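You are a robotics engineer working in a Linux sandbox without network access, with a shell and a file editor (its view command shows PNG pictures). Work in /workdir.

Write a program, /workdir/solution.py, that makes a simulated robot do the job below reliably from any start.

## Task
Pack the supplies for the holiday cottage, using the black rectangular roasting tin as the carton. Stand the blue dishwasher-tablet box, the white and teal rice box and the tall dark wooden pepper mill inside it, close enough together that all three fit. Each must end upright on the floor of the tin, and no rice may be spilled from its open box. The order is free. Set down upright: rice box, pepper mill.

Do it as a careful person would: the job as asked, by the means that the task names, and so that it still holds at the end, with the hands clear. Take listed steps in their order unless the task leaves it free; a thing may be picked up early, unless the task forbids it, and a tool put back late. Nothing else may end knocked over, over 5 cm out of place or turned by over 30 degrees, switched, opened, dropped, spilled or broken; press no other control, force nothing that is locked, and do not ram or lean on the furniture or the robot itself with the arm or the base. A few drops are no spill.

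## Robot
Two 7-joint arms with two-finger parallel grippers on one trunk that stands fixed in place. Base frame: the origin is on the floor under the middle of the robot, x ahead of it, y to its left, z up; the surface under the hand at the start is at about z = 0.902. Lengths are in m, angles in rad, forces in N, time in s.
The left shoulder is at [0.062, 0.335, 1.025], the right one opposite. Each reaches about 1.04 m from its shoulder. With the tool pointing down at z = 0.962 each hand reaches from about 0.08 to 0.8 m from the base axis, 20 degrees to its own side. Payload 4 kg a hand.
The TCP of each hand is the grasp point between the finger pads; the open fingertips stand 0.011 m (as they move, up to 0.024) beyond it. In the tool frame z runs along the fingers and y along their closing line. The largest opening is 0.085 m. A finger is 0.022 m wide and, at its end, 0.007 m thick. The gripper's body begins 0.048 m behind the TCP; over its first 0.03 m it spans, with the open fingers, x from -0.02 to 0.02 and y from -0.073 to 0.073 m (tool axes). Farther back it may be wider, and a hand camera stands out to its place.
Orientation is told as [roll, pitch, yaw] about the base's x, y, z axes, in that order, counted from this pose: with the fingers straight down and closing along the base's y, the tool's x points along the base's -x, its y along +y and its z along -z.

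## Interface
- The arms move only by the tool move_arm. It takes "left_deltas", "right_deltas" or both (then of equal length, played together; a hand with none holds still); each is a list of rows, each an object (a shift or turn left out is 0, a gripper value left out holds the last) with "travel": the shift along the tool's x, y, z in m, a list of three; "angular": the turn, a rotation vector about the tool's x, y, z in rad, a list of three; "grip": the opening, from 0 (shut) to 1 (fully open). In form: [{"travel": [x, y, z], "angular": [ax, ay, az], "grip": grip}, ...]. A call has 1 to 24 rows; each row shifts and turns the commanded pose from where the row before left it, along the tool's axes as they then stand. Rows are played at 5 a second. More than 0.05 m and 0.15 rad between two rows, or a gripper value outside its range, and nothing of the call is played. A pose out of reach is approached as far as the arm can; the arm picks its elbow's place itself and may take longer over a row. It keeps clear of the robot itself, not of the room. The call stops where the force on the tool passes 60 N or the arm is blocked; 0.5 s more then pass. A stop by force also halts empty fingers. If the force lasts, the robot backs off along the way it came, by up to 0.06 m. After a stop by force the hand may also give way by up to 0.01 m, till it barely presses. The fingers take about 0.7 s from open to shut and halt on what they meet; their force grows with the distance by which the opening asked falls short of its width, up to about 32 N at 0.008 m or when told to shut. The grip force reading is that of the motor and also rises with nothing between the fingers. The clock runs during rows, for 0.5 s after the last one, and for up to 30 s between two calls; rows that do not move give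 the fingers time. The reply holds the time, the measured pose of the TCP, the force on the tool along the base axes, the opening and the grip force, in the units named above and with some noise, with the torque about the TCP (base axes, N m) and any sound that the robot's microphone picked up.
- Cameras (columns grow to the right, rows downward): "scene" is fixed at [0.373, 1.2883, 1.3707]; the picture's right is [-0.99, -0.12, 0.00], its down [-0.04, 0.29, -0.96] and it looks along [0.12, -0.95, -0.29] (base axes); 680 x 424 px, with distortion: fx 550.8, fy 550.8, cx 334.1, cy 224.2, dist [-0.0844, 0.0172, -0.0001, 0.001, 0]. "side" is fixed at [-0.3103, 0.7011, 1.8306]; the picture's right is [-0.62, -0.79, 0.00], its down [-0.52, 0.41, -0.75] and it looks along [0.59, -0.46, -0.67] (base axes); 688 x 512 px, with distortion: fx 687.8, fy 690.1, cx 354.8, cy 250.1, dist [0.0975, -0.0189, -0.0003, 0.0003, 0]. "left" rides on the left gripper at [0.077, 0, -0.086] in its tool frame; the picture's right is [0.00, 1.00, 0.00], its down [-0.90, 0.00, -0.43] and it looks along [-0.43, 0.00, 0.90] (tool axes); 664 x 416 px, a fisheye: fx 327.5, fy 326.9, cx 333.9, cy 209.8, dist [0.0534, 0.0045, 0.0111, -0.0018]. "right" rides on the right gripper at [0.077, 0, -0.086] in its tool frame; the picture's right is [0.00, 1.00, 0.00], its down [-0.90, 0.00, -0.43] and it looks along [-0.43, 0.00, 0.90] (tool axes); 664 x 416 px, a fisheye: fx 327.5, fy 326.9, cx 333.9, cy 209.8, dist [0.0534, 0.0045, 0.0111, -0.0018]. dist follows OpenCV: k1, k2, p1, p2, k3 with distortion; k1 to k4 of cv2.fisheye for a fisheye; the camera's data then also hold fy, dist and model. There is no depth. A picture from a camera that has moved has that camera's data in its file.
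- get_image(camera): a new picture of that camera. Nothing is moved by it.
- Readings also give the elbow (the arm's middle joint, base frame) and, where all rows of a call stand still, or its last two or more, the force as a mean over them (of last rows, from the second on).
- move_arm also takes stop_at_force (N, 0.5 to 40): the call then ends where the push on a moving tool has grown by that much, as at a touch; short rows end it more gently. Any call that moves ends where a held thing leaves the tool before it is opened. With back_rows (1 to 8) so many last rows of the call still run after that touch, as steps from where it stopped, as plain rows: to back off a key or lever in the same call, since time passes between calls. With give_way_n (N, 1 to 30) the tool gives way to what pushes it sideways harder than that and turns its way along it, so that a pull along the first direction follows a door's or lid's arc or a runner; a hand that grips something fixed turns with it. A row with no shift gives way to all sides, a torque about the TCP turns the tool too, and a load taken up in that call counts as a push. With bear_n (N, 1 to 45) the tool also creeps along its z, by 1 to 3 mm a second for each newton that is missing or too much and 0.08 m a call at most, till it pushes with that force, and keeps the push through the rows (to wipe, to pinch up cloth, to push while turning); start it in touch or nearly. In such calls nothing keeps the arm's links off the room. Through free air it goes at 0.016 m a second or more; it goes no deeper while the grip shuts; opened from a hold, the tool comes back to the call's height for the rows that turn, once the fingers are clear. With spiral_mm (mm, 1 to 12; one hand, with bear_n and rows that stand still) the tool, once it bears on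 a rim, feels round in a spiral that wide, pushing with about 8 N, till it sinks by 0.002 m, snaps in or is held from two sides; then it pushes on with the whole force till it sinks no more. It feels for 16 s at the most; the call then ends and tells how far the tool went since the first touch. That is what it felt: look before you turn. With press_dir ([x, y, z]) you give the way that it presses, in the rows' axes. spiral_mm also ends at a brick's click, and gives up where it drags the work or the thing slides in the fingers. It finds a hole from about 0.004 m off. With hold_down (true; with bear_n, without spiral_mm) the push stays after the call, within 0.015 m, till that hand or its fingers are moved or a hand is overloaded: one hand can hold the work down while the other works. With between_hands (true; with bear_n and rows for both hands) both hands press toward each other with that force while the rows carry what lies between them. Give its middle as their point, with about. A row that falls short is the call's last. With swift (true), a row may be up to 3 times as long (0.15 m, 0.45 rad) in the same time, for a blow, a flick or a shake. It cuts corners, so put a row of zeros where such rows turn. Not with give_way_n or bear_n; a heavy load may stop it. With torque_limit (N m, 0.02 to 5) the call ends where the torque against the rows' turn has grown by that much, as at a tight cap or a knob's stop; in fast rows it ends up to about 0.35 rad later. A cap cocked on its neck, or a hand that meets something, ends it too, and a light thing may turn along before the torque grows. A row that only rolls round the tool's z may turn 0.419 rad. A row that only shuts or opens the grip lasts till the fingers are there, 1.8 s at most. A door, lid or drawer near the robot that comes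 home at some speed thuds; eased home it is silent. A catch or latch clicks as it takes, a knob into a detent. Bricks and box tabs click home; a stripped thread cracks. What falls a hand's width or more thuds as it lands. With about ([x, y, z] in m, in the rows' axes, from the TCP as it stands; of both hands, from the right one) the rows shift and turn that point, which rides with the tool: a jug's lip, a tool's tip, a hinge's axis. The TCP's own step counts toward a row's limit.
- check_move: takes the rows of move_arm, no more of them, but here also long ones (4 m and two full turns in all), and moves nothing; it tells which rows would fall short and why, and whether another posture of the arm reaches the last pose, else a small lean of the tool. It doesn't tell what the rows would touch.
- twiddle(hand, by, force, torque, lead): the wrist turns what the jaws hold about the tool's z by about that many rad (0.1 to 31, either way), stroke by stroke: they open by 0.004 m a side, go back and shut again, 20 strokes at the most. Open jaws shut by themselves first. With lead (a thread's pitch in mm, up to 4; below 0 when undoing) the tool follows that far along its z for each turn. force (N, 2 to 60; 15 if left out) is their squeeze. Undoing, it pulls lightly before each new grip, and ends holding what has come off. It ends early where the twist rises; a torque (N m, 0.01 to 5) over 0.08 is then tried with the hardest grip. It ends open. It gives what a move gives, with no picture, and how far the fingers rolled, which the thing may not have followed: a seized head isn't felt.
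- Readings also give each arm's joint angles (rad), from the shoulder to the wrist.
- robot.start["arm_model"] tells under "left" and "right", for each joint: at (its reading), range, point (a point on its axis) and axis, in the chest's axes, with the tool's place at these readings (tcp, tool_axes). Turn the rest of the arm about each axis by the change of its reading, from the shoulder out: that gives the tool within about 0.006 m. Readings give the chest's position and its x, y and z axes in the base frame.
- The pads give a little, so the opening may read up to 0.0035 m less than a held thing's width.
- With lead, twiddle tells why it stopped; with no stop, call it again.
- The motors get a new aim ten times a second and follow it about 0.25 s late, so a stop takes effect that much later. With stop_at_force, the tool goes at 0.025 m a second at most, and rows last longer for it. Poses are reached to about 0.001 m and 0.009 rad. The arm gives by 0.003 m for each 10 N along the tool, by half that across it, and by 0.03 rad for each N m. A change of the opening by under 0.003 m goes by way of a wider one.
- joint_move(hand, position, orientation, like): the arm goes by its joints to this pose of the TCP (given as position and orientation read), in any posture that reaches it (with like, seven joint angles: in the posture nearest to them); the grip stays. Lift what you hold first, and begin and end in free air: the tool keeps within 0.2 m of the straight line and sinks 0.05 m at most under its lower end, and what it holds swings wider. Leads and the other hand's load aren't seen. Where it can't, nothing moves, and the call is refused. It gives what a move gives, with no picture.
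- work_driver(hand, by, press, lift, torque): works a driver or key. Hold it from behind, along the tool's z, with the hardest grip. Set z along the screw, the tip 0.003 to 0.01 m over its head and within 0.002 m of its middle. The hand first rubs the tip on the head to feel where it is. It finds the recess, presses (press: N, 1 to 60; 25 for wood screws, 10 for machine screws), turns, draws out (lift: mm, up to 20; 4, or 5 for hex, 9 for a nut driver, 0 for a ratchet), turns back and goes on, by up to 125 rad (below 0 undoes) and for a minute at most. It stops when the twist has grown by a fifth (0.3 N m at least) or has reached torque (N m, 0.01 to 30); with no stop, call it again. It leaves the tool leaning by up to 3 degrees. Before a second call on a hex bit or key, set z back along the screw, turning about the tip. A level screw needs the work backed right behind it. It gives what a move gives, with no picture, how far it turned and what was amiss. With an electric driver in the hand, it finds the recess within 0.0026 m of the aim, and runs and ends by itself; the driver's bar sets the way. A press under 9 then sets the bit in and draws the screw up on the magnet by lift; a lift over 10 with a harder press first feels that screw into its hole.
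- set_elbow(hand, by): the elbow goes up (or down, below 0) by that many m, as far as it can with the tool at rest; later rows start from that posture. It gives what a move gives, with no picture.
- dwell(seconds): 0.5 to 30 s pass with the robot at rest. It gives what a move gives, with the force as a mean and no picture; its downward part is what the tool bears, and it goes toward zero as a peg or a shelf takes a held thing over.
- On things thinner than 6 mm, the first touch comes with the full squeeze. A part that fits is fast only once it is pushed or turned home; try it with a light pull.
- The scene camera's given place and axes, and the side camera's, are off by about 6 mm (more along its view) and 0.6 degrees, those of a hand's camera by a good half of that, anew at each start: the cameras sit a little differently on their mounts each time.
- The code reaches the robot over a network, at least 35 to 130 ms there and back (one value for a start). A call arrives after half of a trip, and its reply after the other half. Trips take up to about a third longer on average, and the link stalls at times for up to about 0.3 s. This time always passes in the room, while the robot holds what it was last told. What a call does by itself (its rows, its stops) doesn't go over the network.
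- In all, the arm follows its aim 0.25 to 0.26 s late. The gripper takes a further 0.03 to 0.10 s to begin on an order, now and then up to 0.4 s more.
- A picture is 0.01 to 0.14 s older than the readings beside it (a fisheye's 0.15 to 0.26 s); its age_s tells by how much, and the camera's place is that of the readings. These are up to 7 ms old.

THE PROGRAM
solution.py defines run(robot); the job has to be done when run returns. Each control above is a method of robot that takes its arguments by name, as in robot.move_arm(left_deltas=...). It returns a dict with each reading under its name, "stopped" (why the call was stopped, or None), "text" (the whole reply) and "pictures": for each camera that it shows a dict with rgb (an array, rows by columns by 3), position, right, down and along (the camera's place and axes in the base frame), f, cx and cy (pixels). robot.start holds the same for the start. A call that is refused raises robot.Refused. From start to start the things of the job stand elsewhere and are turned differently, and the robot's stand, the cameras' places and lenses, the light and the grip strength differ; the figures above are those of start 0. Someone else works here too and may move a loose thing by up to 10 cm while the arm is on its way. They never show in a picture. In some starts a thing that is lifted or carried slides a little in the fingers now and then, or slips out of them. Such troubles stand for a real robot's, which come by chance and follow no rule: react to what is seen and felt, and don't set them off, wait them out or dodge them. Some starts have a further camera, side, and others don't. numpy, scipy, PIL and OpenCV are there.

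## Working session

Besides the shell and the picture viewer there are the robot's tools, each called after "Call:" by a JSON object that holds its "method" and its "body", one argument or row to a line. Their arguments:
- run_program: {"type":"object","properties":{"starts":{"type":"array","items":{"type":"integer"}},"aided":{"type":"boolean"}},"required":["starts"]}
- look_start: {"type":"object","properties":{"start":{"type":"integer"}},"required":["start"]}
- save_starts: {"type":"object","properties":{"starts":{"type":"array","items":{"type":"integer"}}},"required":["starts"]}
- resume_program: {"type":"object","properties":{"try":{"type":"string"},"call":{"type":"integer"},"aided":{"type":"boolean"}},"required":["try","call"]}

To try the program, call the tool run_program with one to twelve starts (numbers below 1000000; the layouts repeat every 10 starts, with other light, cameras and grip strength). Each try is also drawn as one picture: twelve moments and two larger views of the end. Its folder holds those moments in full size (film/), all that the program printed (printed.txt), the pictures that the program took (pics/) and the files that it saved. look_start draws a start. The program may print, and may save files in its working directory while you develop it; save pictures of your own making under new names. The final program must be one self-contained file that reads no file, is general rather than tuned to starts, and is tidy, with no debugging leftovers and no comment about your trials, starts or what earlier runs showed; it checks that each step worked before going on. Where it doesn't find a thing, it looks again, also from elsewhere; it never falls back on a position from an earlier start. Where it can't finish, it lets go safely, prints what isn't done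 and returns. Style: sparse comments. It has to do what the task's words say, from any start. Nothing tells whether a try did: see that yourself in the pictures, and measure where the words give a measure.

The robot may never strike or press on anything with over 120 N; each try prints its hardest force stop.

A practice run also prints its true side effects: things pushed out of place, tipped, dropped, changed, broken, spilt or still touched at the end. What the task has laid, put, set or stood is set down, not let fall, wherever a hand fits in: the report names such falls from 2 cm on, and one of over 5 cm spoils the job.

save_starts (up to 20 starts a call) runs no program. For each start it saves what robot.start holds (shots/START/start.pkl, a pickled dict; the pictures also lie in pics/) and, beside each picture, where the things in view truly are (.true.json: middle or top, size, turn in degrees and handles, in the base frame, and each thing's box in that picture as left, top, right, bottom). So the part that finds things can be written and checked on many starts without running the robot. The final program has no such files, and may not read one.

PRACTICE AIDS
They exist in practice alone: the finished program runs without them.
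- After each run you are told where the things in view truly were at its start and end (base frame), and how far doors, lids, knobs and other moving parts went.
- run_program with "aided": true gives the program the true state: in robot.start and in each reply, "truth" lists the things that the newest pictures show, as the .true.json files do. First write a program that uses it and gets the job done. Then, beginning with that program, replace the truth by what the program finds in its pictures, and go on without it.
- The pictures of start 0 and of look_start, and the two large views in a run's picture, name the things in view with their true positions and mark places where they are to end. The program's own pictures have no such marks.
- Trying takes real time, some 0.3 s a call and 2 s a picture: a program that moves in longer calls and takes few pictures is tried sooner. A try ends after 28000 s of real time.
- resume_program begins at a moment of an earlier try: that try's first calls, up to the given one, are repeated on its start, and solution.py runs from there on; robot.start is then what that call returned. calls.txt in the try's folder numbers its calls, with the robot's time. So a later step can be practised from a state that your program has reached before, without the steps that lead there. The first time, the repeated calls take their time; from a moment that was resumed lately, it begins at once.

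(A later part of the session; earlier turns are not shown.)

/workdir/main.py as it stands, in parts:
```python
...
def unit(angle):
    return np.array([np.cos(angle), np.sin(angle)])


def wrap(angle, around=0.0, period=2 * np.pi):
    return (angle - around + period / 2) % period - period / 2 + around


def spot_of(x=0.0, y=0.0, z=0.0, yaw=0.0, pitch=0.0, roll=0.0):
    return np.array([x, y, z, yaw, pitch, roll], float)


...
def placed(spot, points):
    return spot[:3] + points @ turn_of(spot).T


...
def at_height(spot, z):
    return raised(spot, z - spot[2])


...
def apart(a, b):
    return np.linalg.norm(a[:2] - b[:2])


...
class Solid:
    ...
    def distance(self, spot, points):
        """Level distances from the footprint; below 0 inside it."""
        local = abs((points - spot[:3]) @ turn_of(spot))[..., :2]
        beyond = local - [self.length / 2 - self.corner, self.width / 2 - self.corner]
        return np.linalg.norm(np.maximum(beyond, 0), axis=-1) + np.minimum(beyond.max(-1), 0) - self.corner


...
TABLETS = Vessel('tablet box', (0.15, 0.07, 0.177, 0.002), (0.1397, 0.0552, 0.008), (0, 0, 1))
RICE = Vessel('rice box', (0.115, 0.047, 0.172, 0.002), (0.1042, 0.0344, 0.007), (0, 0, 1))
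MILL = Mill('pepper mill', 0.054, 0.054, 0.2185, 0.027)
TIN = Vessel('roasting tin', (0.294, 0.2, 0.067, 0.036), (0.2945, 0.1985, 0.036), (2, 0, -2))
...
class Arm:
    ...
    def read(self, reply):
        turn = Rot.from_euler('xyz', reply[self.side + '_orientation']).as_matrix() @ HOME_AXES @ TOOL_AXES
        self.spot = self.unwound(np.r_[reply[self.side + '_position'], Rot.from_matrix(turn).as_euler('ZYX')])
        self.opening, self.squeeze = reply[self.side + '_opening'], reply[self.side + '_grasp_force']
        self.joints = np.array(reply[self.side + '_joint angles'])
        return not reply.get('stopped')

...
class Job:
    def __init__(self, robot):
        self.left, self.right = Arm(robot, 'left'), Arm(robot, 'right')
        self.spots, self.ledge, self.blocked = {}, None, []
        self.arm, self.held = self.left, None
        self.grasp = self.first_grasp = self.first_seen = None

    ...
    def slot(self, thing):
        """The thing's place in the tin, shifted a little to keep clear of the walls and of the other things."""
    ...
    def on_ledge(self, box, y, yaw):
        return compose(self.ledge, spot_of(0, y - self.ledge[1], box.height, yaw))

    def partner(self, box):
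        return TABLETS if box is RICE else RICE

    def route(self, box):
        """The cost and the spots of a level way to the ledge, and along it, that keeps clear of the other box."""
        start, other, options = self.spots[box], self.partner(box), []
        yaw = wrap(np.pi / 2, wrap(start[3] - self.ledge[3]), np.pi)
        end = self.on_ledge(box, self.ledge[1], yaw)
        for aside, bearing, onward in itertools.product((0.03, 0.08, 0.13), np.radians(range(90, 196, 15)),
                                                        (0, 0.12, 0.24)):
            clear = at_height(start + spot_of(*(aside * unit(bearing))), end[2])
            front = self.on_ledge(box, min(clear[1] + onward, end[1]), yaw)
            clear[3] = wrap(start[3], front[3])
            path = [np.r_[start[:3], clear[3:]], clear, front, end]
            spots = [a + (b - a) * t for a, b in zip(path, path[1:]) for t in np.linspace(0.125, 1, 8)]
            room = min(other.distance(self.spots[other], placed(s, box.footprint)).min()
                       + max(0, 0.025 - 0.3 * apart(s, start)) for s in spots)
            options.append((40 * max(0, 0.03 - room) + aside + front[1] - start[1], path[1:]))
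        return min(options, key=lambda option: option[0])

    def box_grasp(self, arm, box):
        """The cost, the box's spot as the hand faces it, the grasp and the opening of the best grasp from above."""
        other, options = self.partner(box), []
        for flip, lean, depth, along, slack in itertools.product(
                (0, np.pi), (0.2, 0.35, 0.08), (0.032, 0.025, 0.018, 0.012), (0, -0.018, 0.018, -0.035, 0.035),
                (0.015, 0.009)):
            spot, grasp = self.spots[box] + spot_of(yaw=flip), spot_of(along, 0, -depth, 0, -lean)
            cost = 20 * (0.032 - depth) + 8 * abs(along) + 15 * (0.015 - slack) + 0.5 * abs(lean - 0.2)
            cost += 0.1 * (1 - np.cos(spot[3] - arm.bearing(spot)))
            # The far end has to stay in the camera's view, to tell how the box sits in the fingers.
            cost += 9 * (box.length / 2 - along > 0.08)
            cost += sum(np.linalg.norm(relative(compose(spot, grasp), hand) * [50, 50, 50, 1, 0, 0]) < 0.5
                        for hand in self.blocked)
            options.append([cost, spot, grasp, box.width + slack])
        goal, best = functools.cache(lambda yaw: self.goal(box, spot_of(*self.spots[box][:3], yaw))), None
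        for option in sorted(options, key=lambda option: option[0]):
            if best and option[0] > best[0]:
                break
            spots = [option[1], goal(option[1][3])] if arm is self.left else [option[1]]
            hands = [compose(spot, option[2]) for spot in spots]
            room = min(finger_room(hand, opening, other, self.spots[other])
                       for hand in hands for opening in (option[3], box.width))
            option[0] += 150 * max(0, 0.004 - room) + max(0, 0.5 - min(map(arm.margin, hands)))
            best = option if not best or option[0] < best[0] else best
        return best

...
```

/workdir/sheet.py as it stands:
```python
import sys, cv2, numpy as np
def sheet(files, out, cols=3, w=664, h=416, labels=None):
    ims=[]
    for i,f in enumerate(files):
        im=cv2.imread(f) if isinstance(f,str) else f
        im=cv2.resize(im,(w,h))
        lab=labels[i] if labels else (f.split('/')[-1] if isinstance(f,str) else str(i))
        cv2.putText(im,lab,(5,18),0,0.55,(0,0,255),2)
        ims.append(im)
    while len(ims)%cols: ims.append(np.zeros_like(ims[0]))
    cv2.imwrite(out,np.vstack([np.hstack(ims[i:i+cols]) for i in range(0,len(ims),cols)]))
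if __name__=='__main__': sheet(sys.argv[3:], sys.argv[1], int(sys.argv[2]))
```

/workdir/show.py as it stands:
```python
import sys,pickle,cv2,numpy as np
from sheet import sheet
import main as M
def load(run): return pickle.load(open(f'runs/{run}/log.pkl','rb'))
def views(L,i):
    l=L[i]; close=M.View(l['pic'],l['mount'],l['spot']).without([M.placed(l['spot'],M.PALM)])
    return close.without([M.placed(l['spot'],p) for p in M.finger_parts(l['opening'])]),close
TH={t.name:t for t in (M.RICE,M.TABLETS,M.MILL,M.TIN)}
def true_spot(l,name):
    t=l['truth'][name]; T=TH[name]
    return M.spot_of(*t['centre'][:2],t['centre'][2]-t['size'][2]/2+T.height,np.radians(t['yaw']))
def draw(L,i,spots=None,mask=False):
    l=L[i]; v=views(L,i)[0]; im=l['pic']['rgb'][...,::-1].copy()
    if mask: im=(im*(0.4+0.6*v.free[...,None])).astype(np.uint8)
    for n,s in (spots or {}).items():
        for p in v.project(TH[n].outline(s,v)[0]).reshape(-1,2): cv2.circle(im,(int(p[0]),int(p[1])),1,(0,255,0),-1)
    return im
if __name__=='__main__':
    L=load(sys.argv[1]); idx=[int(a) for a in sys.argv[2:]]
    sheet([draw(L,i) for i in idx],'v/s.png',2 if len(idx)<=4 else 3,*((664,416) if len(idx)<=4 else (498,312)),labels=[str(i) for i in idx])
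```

Call:
{"method": "run_program", "body": {
  "starts": [70,117],
  "aided": true
}}

```text
start 70: the program ran to its end; ended at 390 s after 179 calls; force stops 0; side effects: none; picture: runs/014_start70/film.png
truly, at the start (base frame, m): dishwasher tablet box middle [0.613, -0.297, 0.992], turned 101.0 degrees; roasting tin top [0.43, 0.39, 0.908], turned 0.0 degrees; fragrant rice box middle [0.478, -0.226, 0.989], turned 12.0 degrees; pepper mill middle [0.772, 0.431, 0.981], turned -90.0 degrees; roasting tin middle [0.43, 0.39, 0.936], turned 0.0 degrees; tap spout middle [0.714, -0.16, 1.16], turned to -0.0 degrees (shut 0.0, open 40.0); soap dispenser pump middle [0.59, 0.58, 1.062], slid to -0.0 (shut 0.0, open 0.013); teaspoon middle [0.45, 0.535, 0.911], turned 5.0 degrees; table spoon middle [0.701, 0.343, 0.99], turned 129.0 degrees; small whisk middle [0.701, 0.332, 1.004], turned -69.0 degrees; mug middle [0.42, 0.62, 0.951], turned 110.0 degrees; washing-up liquid cap middle [0.685, 0.515, 1.12], turned -55.0 degrees; tap lever middle [0.731, -0.141, 1.01], turned to 0.0 degrees (shut 0.0, open 30.0); bowl scraper middle [0.726, 0.318, 0.997], turned -64.0 degrees; soap dispenser middle [0.59, 0.57, 0.972], turned -90.0 degrees; fork middle [0.716, 0.368, 0.984], turned -38.0 degrees
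truly, at the end (base frame, m): dishwasher tablet box middle [0.461, 0.356, 0.995], turned -180.0 degrees; roasting tin top [0.43, 0.39, 0.908], turned 0.0 degrees; fragrant rice box middle [0.342, 0.393, 0.993], turned 90.0 degrees; pepper mill middle [0.49, 0.43, 0.985], turned -174.0 degrees; pepper mill head middle [0.49, 0.43, 1.091], turned to -0.0 degrees (shut 0.0, open 360.0); small whisk middle [0.701, 0.332, 1.004], turned -69.0 degrees; tap spout middle [0.714, -0.16, 1.16], turned to -0.0 degrees (shut 0.0, open 40.0); washing-up liquid cap middle [0.685, 0.515, 1.12], turned -55.0 degrees; dishwasher tablet middle [0.445, 0.356, 0.932], turned -180.0 degrees; dishwasher tablet middle [0.477, 0.356, 0.932], turned -180.0 degrees; dishwasher tablet middle [0.413, 0.356, 0.932], turned -180.0 degrees; table spoon middle [0.701, 0.343, 0.99], turned 129.0 degrees; dishwasher tablet middle [0.509, 0.356, 0.932], turned -180.0 degrees; roasting tin middle [0.43, 0.39, 0.936], turned 0.0 degrees; dishwasher tablet middle [0.445, 0.356, 0.918], turned -180.0 degrees; dishwasher tablet middle [0.413, 0.356, 0.918], turned -180.0 degrees
truly, parts that move: tap spout turns from 0 (shut) to 40 (open) degrees: -0 at the start, -0 to -0 on the way, -0 at the end; soap dispenser pump slides from 0 (shut) to 13 (open) mm: -0 at the start, -0 to -0 on the way, -0 at the end; tap lever turns from 0 (shut) to 30 (open) degrees: 0 at the start, 0 to 0 on the way, 0 at the end; pepper mill head turns from 0 (shut) to 360 (open) degrees: -0 at the start, -0 to -0 on the way, -0 at the end; cup shelf turns from 85 (shut) to 0 (open) degrees: -0 at the start, -0 to -0 on the way, -0 at the end; spray bottle trigger turns from 0 (shut) to 20 (open) degrees: -0 at the start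, -0 to -0 on the way, -0 at the end; dish rack wing turns from 72 (shut) to 0 (open) degrees: -0 at the start, -0 to -0 on the way, -0 at the end; tap heat collar turns from 0 (shut) to 70 (open) degrees: 0 at the start, 0 to 0 on the way, 0 at the end
All three stand in the tin. looks 55 t 389.5 picks 5 short 0 swings 9 moved 0

start 117: the program ran to its end; ended at 390 s after 188 calls; force stops 0; side effects: none; picture: runs/014_start117/film.png
truly, at the start (base frame, m): dishwasher tablet box middle [0.647, -0.3, 0.992], turned 0.0 degrees; roasting tin top [0.444, 0.413, 0.908], turned 9.0 degrees; fragrant rice box middle [0.49, -0.277, 0.99], turned -90.0 degrees; pepper mill middle [0.822, 0.481, 0.981], turned -90.0 degrees; roasting tin middle [0.444, 0.413, 0.936], turned 9.0 degrees; teaspoon middle [0.5, 0.585, 0.911], turned 5.0 degrees; mug middle [0.47, 0.67, 0.951], turned 110.0 degrees; soap dispenser pump middle [0.64, 0.63, 1.062], slid to -0.0 (shut 0.0, open 0.013); table spoon middle [0.751, 0.393, 0.99], turned 129.0 degrees; small whisk middle [0.751, 0.382, 1.004], turned -69.0 degrees; tap spout middle [0.764, -0.11, 1.16], turned to -0.0 degrees (shut 0.0, open 40.0); washing-up liquid cap middle [0.735, 0.565, 1.12], turned -55.0 degrees; soap dispenser middle [0.64, 0.62, 0.972], turned -90.0 degrees; bowl scraper middle [0.776, 0.368, 0.997], turned -64.0 degrees; fork middle [0.766, 0.418, 0.984], turned -38.0 degrees; washing-up liquid middle [0.735, 0.565, 1.015], turned -55.0 degrees
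truly, at the end (base frame, m): dishwasher tablet box middle [0.481, 0.387, 0.995], turned -171.0 degrees; roasting tin top [0.444, 0.413, 0.908], turned 9.0 degrees; fragrant rice box middle [0.356, 0.4, 0.993], turned -81.0 degrees; pepper mill middle [0.496, 0.467, 0.985], turned -160.0 degrees; pepper mill head middle [0.496, 0.467, 1.091], turned to -0.0 degrees (shut 0.0, open 360.0); dishwasher tablet middle [0.434, 0.38, 0.932], turned -171.0 degrees; dishwasher tablet middle [0.465, 0.385, 0.932], turned -171.0 degrees; dishwasher tablet middle [0.497, 0.39, 0.932], turned -171.0 degrees; dishwasher tablet middle [0.529, 0.394, 0.932], turned -171.0 degrees; roasting tin middle [0.444, 0.413, 0.936], turned 9.0 degrees; dishwasher tablet middle [0.529, 0.395, 0.918], turned -171.0 degrees; small whisk middle [0.751, 0.382, 1.004], turned -69.0 degrees; table spoon middle [0.751, 0.393, 0.99], turned 129.0 degrees; cup shelf middle [0.664, -0.43, 0.965], turned to 0.3 degrees (shut 85.0, open 0.0); dish rack wing middle [0.668, -0.562, 1.04], turned to -0.0 degrees (shut 72.0, open 0.0); washing-up liquid cap middle [0.735, 0.565, 1.12], turned -55.0 degrees
truly, parts that move: soap dispenser pump slides from 0 (shut) to 13 (open) mm: -0 at the start, -0 to -0 on the way, -0 at the end; tap spout turns from 0 (shut) to 40 (open) degrees: -0 at the start, -0 to -0 on the way, -0 at the end; tap lever turns from 0 (shut) to 30 (open) degrees: 0 at the start, 0 to 0 on the way, 0 at the end; pepper mill head turns from 0 (shut) to 360 (open) degrees: -0 at the start, -0 to -0 on the way, -0 at the end; dish rack wing turns from 72 (shut) to 0 (open) degrees: -0 at the start, -0 to -0 on the way, -0 at the end; cup shelf turns from 85 (shut) to 0 (open) degrees: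 -0 at the start, -0 to 0.3 on the way, 0.3 at the end; spray bottle trigger turns from 0 (shut) to 20 (open) degrees: -0 at the start, -0 to -0 on the way, -0 at the end; tap heat collar turns from 0 (shut) to 70 (open) degrees: 0 at the start, 0 to 0 on the way, 0 at the end
All three stand in the tin. looks 58 t 390.1 picks 5 short 0 swings 11 moved 0
```

```bash
cd /workdir; grep -E "go right|grip|look|pick \(" runs/014_start117/dev.txt | awk '$1+0>=180 && $1+0<=232' | sed 's/  */ /g; s/ -\?0\.000\]/]/g; s/\b0\.\([0-9][0-9][0-9]\)/.\1/g; s/J.*//' | cut -c1-140; ls runs/014_start117/film
```

```text
 185.6 grip .0580 -> o0.0577 g0.0 F[0.0, -0.6, -0.1]
 194.6 look #27
 199.2 go right [.610 -.303 1.270 .057 -.445] off [.923 1.818 -2.700 .443 4 4] m3.2 F[-0.3, 0.4, 0.4] o0.0852 g0.1 
 199.2 look #28
 199.2 pick (tablet box, [.650 -.300 1.081 .005 .000], [.000 .000 -.032 .000 -.200], .085) 
 201.1 go right [.650 -.300 1.270 .005 -.340 .007] off m0.5 F[0.5, 0.6, 0.1] o0.0852 g0.0 
 209.5 go right [.650 -.300 1.116 .005 -.200] 5 off m3.7 F[0.0, 0.4, 0.3] o0.0852 g0.1 
 209.5 look #29
 211.5 go right [.650 -.301 1.106 .003 -.200] off m4.1 F[0.3, -0.2, -1.4] o0.0852 g0.0 
 215.9 go right [.650 -.301 1.050 .003 -.200] 3 off m5.6 F[0.0, -0.6, -0.4] o0.0852 g0.1 
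 217.3 grip .0650 -> o0.0708 g21.6 F[0.5, -0.1, 2.8]
 217.3 look #30
 219.6 go right [.651 -.301 1.074 .003 -.195] off m4.8 F[-0.4, -0.1, -1.5] o0.0708 g18.3 
 219.6 look #31
 224.8 go right [.395 -.308 1.075 1.571 -.195] off m6.1 F[-0.1, 0.1, -2.1] o0.0708 g18.3 
 224.8 look #32
 229.5 go right [.395 -.018 1.074 1.571 -.195] off m7.6 F[-0.1, -0.7, -1.6] o0.0708 g18.5 
 229.5 look #33
00_0s.png
01_28s.png
02_56s.png
03_85s.png
04_111s.png
05_133s.png
06_161s.png
07_195s.png
08_232s.png
09_294s.png
10_347s.png
11_390s.png
```

```bash
cd /workdir; grep route runs/014_start117/dev.txt | cut -c1-250 | tail -1; python - <<'E'
from show import *
L=load('014_start117')
sheet([draw(L,i) for i in (28,29,31,32)],'v/s.png',2,600,376,labels=['28','29','31','32'])
E
```

```text
 217.3     route tablet box (0.022, ([0.621 -0.309 1.086 0.003 0.000 0.000], [0.395 -0.309 1.086 1.571 0.000 0.000], [0.395 -0.020 1.086 1.571 0.000 0.000]))
```

View /workdir/v/s.png

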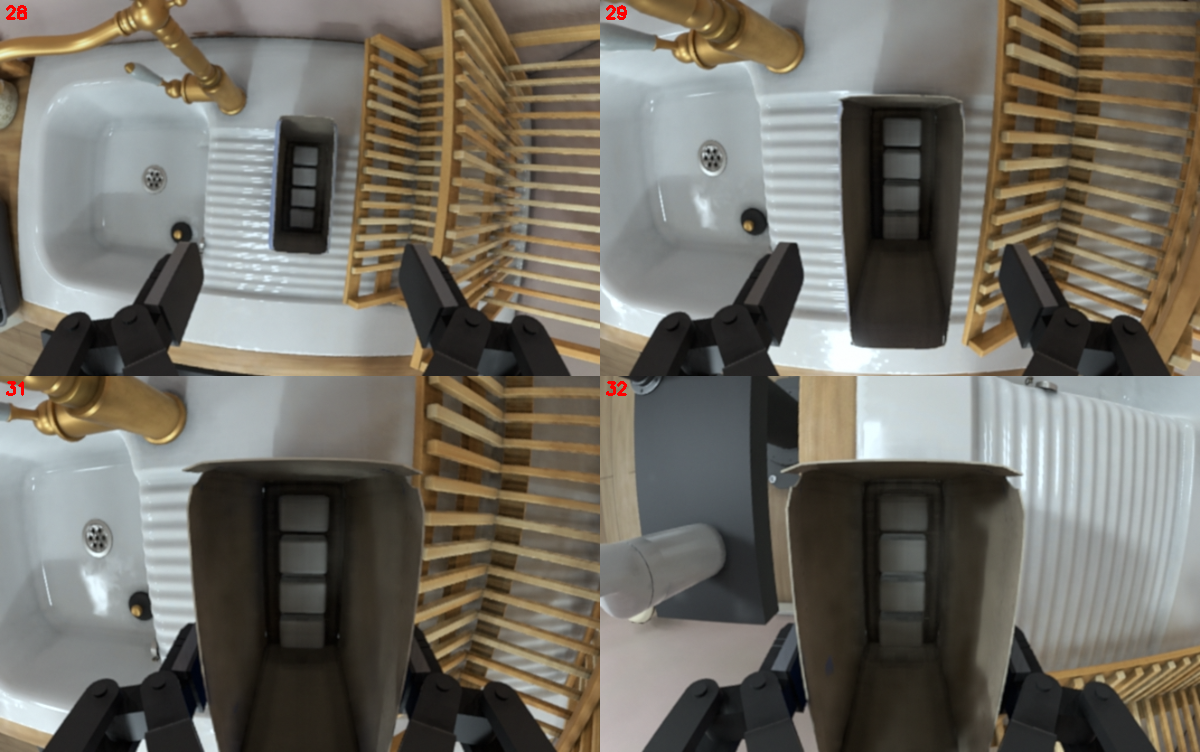

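```bash
cd /workdir; python - <<'E'
s=open('main.py').read()
def rep(a,b):
    global s
    assert s.count(a)==1,(s.count(a),a)
    s=s.replace(a,b)
a=s.index("    def route(self"); b=s.index("    def box_grasp(self")
s=s[:a]+'''    def route(self, box):
        """The cost and the spots of a level way to the ledge, and along it, that keeps clear of the other box.

        It also stays off the dish rack, by going no farther to the right than the boxes stood.
        """
        start, other, options = self.spots[box], self.partner(box), []
        yaw = wrap(np.pi / 2, wrap(start[3] - self.ledge[3]), np.pi)
        end = self.on_ledge(box, self.ledge[1], yaw)
        self.verge = min(self.verge, *[placed(self.spots[t], t.footprint)[:, 1].min() for t in (box, other)])
        for aside, bearing, onward in itertools.product((0.03, 0.08, 0.13), np.radians(range(90, 196, 15)),
                                                        (0, 0.05, 0.12, 0.24)):
            clear = at_height(start + spot_of(*(aside * unit(bearing))), end[2])
            front = self.on_ledge(box, min(clear[1] + onward, end[1]), yaw)
            clear[3] = wrap(start[3], front[3])
            path = [np.r_[start[:3], clear[3:]], clear, front, end]
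            spots = np.vstack([np.linspace(a, b, 9)[1:] for a, b in zip(path, path[1:])])
            swept = np.array([placed(spot, box.footprint) for spot in spots])
            room = min(other.distance(self.spots[other], points).min() + max(0, 0.025 - 0.3 * apart(spot, start))
                       for spot, points in zip(spots, swept))
            cost = 40 * max(0, 0.03 - room) + 10 * max(0, self.verge - 0.005 - swept[..., 1].min())
            options.append((cost + aside + front[1] - start[1], path[1:]))
        return min(options, key=lambda option: option[0])

'''+s[b:]
rep("self.spots, self.ledge, self.blocked = {}, None, []","self.spots, self.ledge, self.verge, self.blocked = {}, None, np.inf, []")
open('main.py','w').write(s)
E
cat > t19.py <<'E'
from t14 import *
import glob,json
for st in range(10):
    T={}
    for f in glob.glob(f'shots/{st}/pics/*.true.json'):
        d=json.load(open(f)); d=d if isinstance(d,list) else d.get('things',d)
        for t in d:
            if 'centre' in t: T[t['name']]=t
    j=Job(R)
    for k,S in {'fragrant rice box':RICE,'dishwasher tablet box':TABLETS,'roasting tin':TIN,'pepper mill':MILL}.items():
        if k in T: j.spots[S]=spot_of(*T[k]['centre'][:2],0.904+S.height,np.radians(T[k]['yaw']))
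    dx,dy=j.spots[MILL][:2]-[.772,.431]; j.ledge=spot_of(.345+dx,-0.02,.912)
    c={b:(j.box_grasp(j.right,b)[0],j.route(b)[0]) for b in (RICE,TABLETS)}
    first=min(c,key=lambda b:sum(c[b])+0.3*(b is TABLETS))
    print(st,'dxy',round(dx,2),round(dy,2),{b.name[:4]:np.round(v,2) for b,v in c.items()},'verge',round(j.verge,3))
    for b in (first,j.partner(first)):
        r=j.route(b); print('   ',b.name[:4],j.spots[b][[0,1,3]],'->',r[1][0][:2],r[1][1][[1,3]],round(r[0],2)); j.spots[b]=j.slot(b)
E
python t19.py
```

```text
0 dxy 0.0 0.0 {'rice': array([0.  , 0.02]), 'tabl': array([0.09, 1.81])} verge -0.377
    rice [ 0.478 -0.226  0.209] -> [ 0.449 -0.234] [-0.234  1.571] 0.02
    tabl [ 0.613 -0.297  1.763] -> [ 0.583 -0.297] [-0.297  1.571] 0.03
1 dxy 0.1 0.05 {'rice': array([0.  , 0.06]), 'tabl': array([0.11, 0.33])} verge -0.336
    rice [ 0.58  -0.302  2.932] -> [ 0.565 -0.276] [-0.276  1.571] 0.06
    tabl [ 0.69  -0.259 -1.571] -> [ 0.661 -0.267] [-0.267 -1.571] 0.03
2 dxy 0.05 0.0 {'rice': array([0.23, 0.03]), 'tabl': array([0.02, 0.35])} verge -0.404
    rice [ 0.501 -0.344 -1.414] -> [ 0.471 -0.344] [-0.344 -1.571] 0.03
    tabl [ 0.642 -0.328 -2.478] -> [ 0.613 -0.32 ] [-0.32  -1.571] 0.04
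3 dxy 0.05 0.0 {'rice': array([0.5 , 0.03]), 'tabl': array([0.05, 0.26])} verge -0.384
    rice [ 0.49  -0.327 -1.571] -> [ 0.46  -0.327] [-0.327 -1.571] 0.03
    tabl [ 0.601 -0.28  -1.955] -> [ 0.572 -0.288] [-0.288 -1.571] 0.02
4 dxy 0.0 0.05 {'rice': array([0.09, 0.02]), 'tabl': array([0.06, 0.38])} verge -0.357
    rice [ 0.44  -0.277 -1.571] -> [ 0.411 -0.285] [-0.285 -1.571] 0.02
    tabl [ 0.559 -0.276  1.326] -> [ 0.529 -0.276] [-0.276  1.571] 0.03
5 dxy 0.0 0.0 {'rice': array([0.  , 0.09]), 'tabl': array([0.01, 0.04])} verge -0.379
    rice [ 0.506 -0.355  0.017] -> [ 0.477 -0.347] [-0.297  1.571] 0.09
    tabl [ 0.56  -0.233 -0.227] -> [ 0.531 -0.241] [-0.241 -1.571] 0.02
6 dxy 0.0 0.05 {'rice': array([0.87, 0.03]), 'tabl': array([0.27, 0.6 ])} verge -0.334
    rice [ 0.44  -0.277 -1.571] -> [ 0.41  -0.277] [-0.277 -1.571] 0.03
    tabl [ 0.529 -0.242 -1.71 ] -> [ 0.5  -0.25] [-0.25  -1.571] 0.02
7 dxy 0.05 0.05 {'rice': array([0.09, 0.03]), 'tabl': array([0.  , 0.38])} verge -0.335
    rice [ 0.49  -0.277 -1.571] -> [ 0.46  -0.277] [-0.277 -1.571] 0.03
    tabl [ 0.647 -0.3    0.   ] -> [ 0.621 -0.285] [-0.235 -1.571] 0.1
8 dxy 0.05 0.0 {'rice': array([0.1 , 0.03]), 'tabl': array([0.01, 0.2 ])} verge -0.384
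    rice [ 0.49  -0.327 -1.571] -> [ 0.46  -0.327] [-0.327 -1.571] 0.03
    tabl [ 0.609 -0.252 -0.227] -> [ 0.58 -0.26] [-0.26  -1.571] 0.02
9 dxy 0.1 0.0 {'rice': array([0.1 , 0.02]), 'tabl': array([0.01, 0.38])} verge -0.404
    rice [ 0.54  -0.327 -1.571] -> [ 0.511 -0.335] [-0.335 -1.571] 0.02
    tabl [ 0.699 -0.339  2.67 ] -> [ 0.673 -0.324] [-0.324  1.571] 0.04
```

```bash
cd /workdir; cat main.py devtail.py > solution.py; python -c "import solution"; rm -rf runs/00[6-8]*/pics runs/009*/pics
```

```text
(no output)
```

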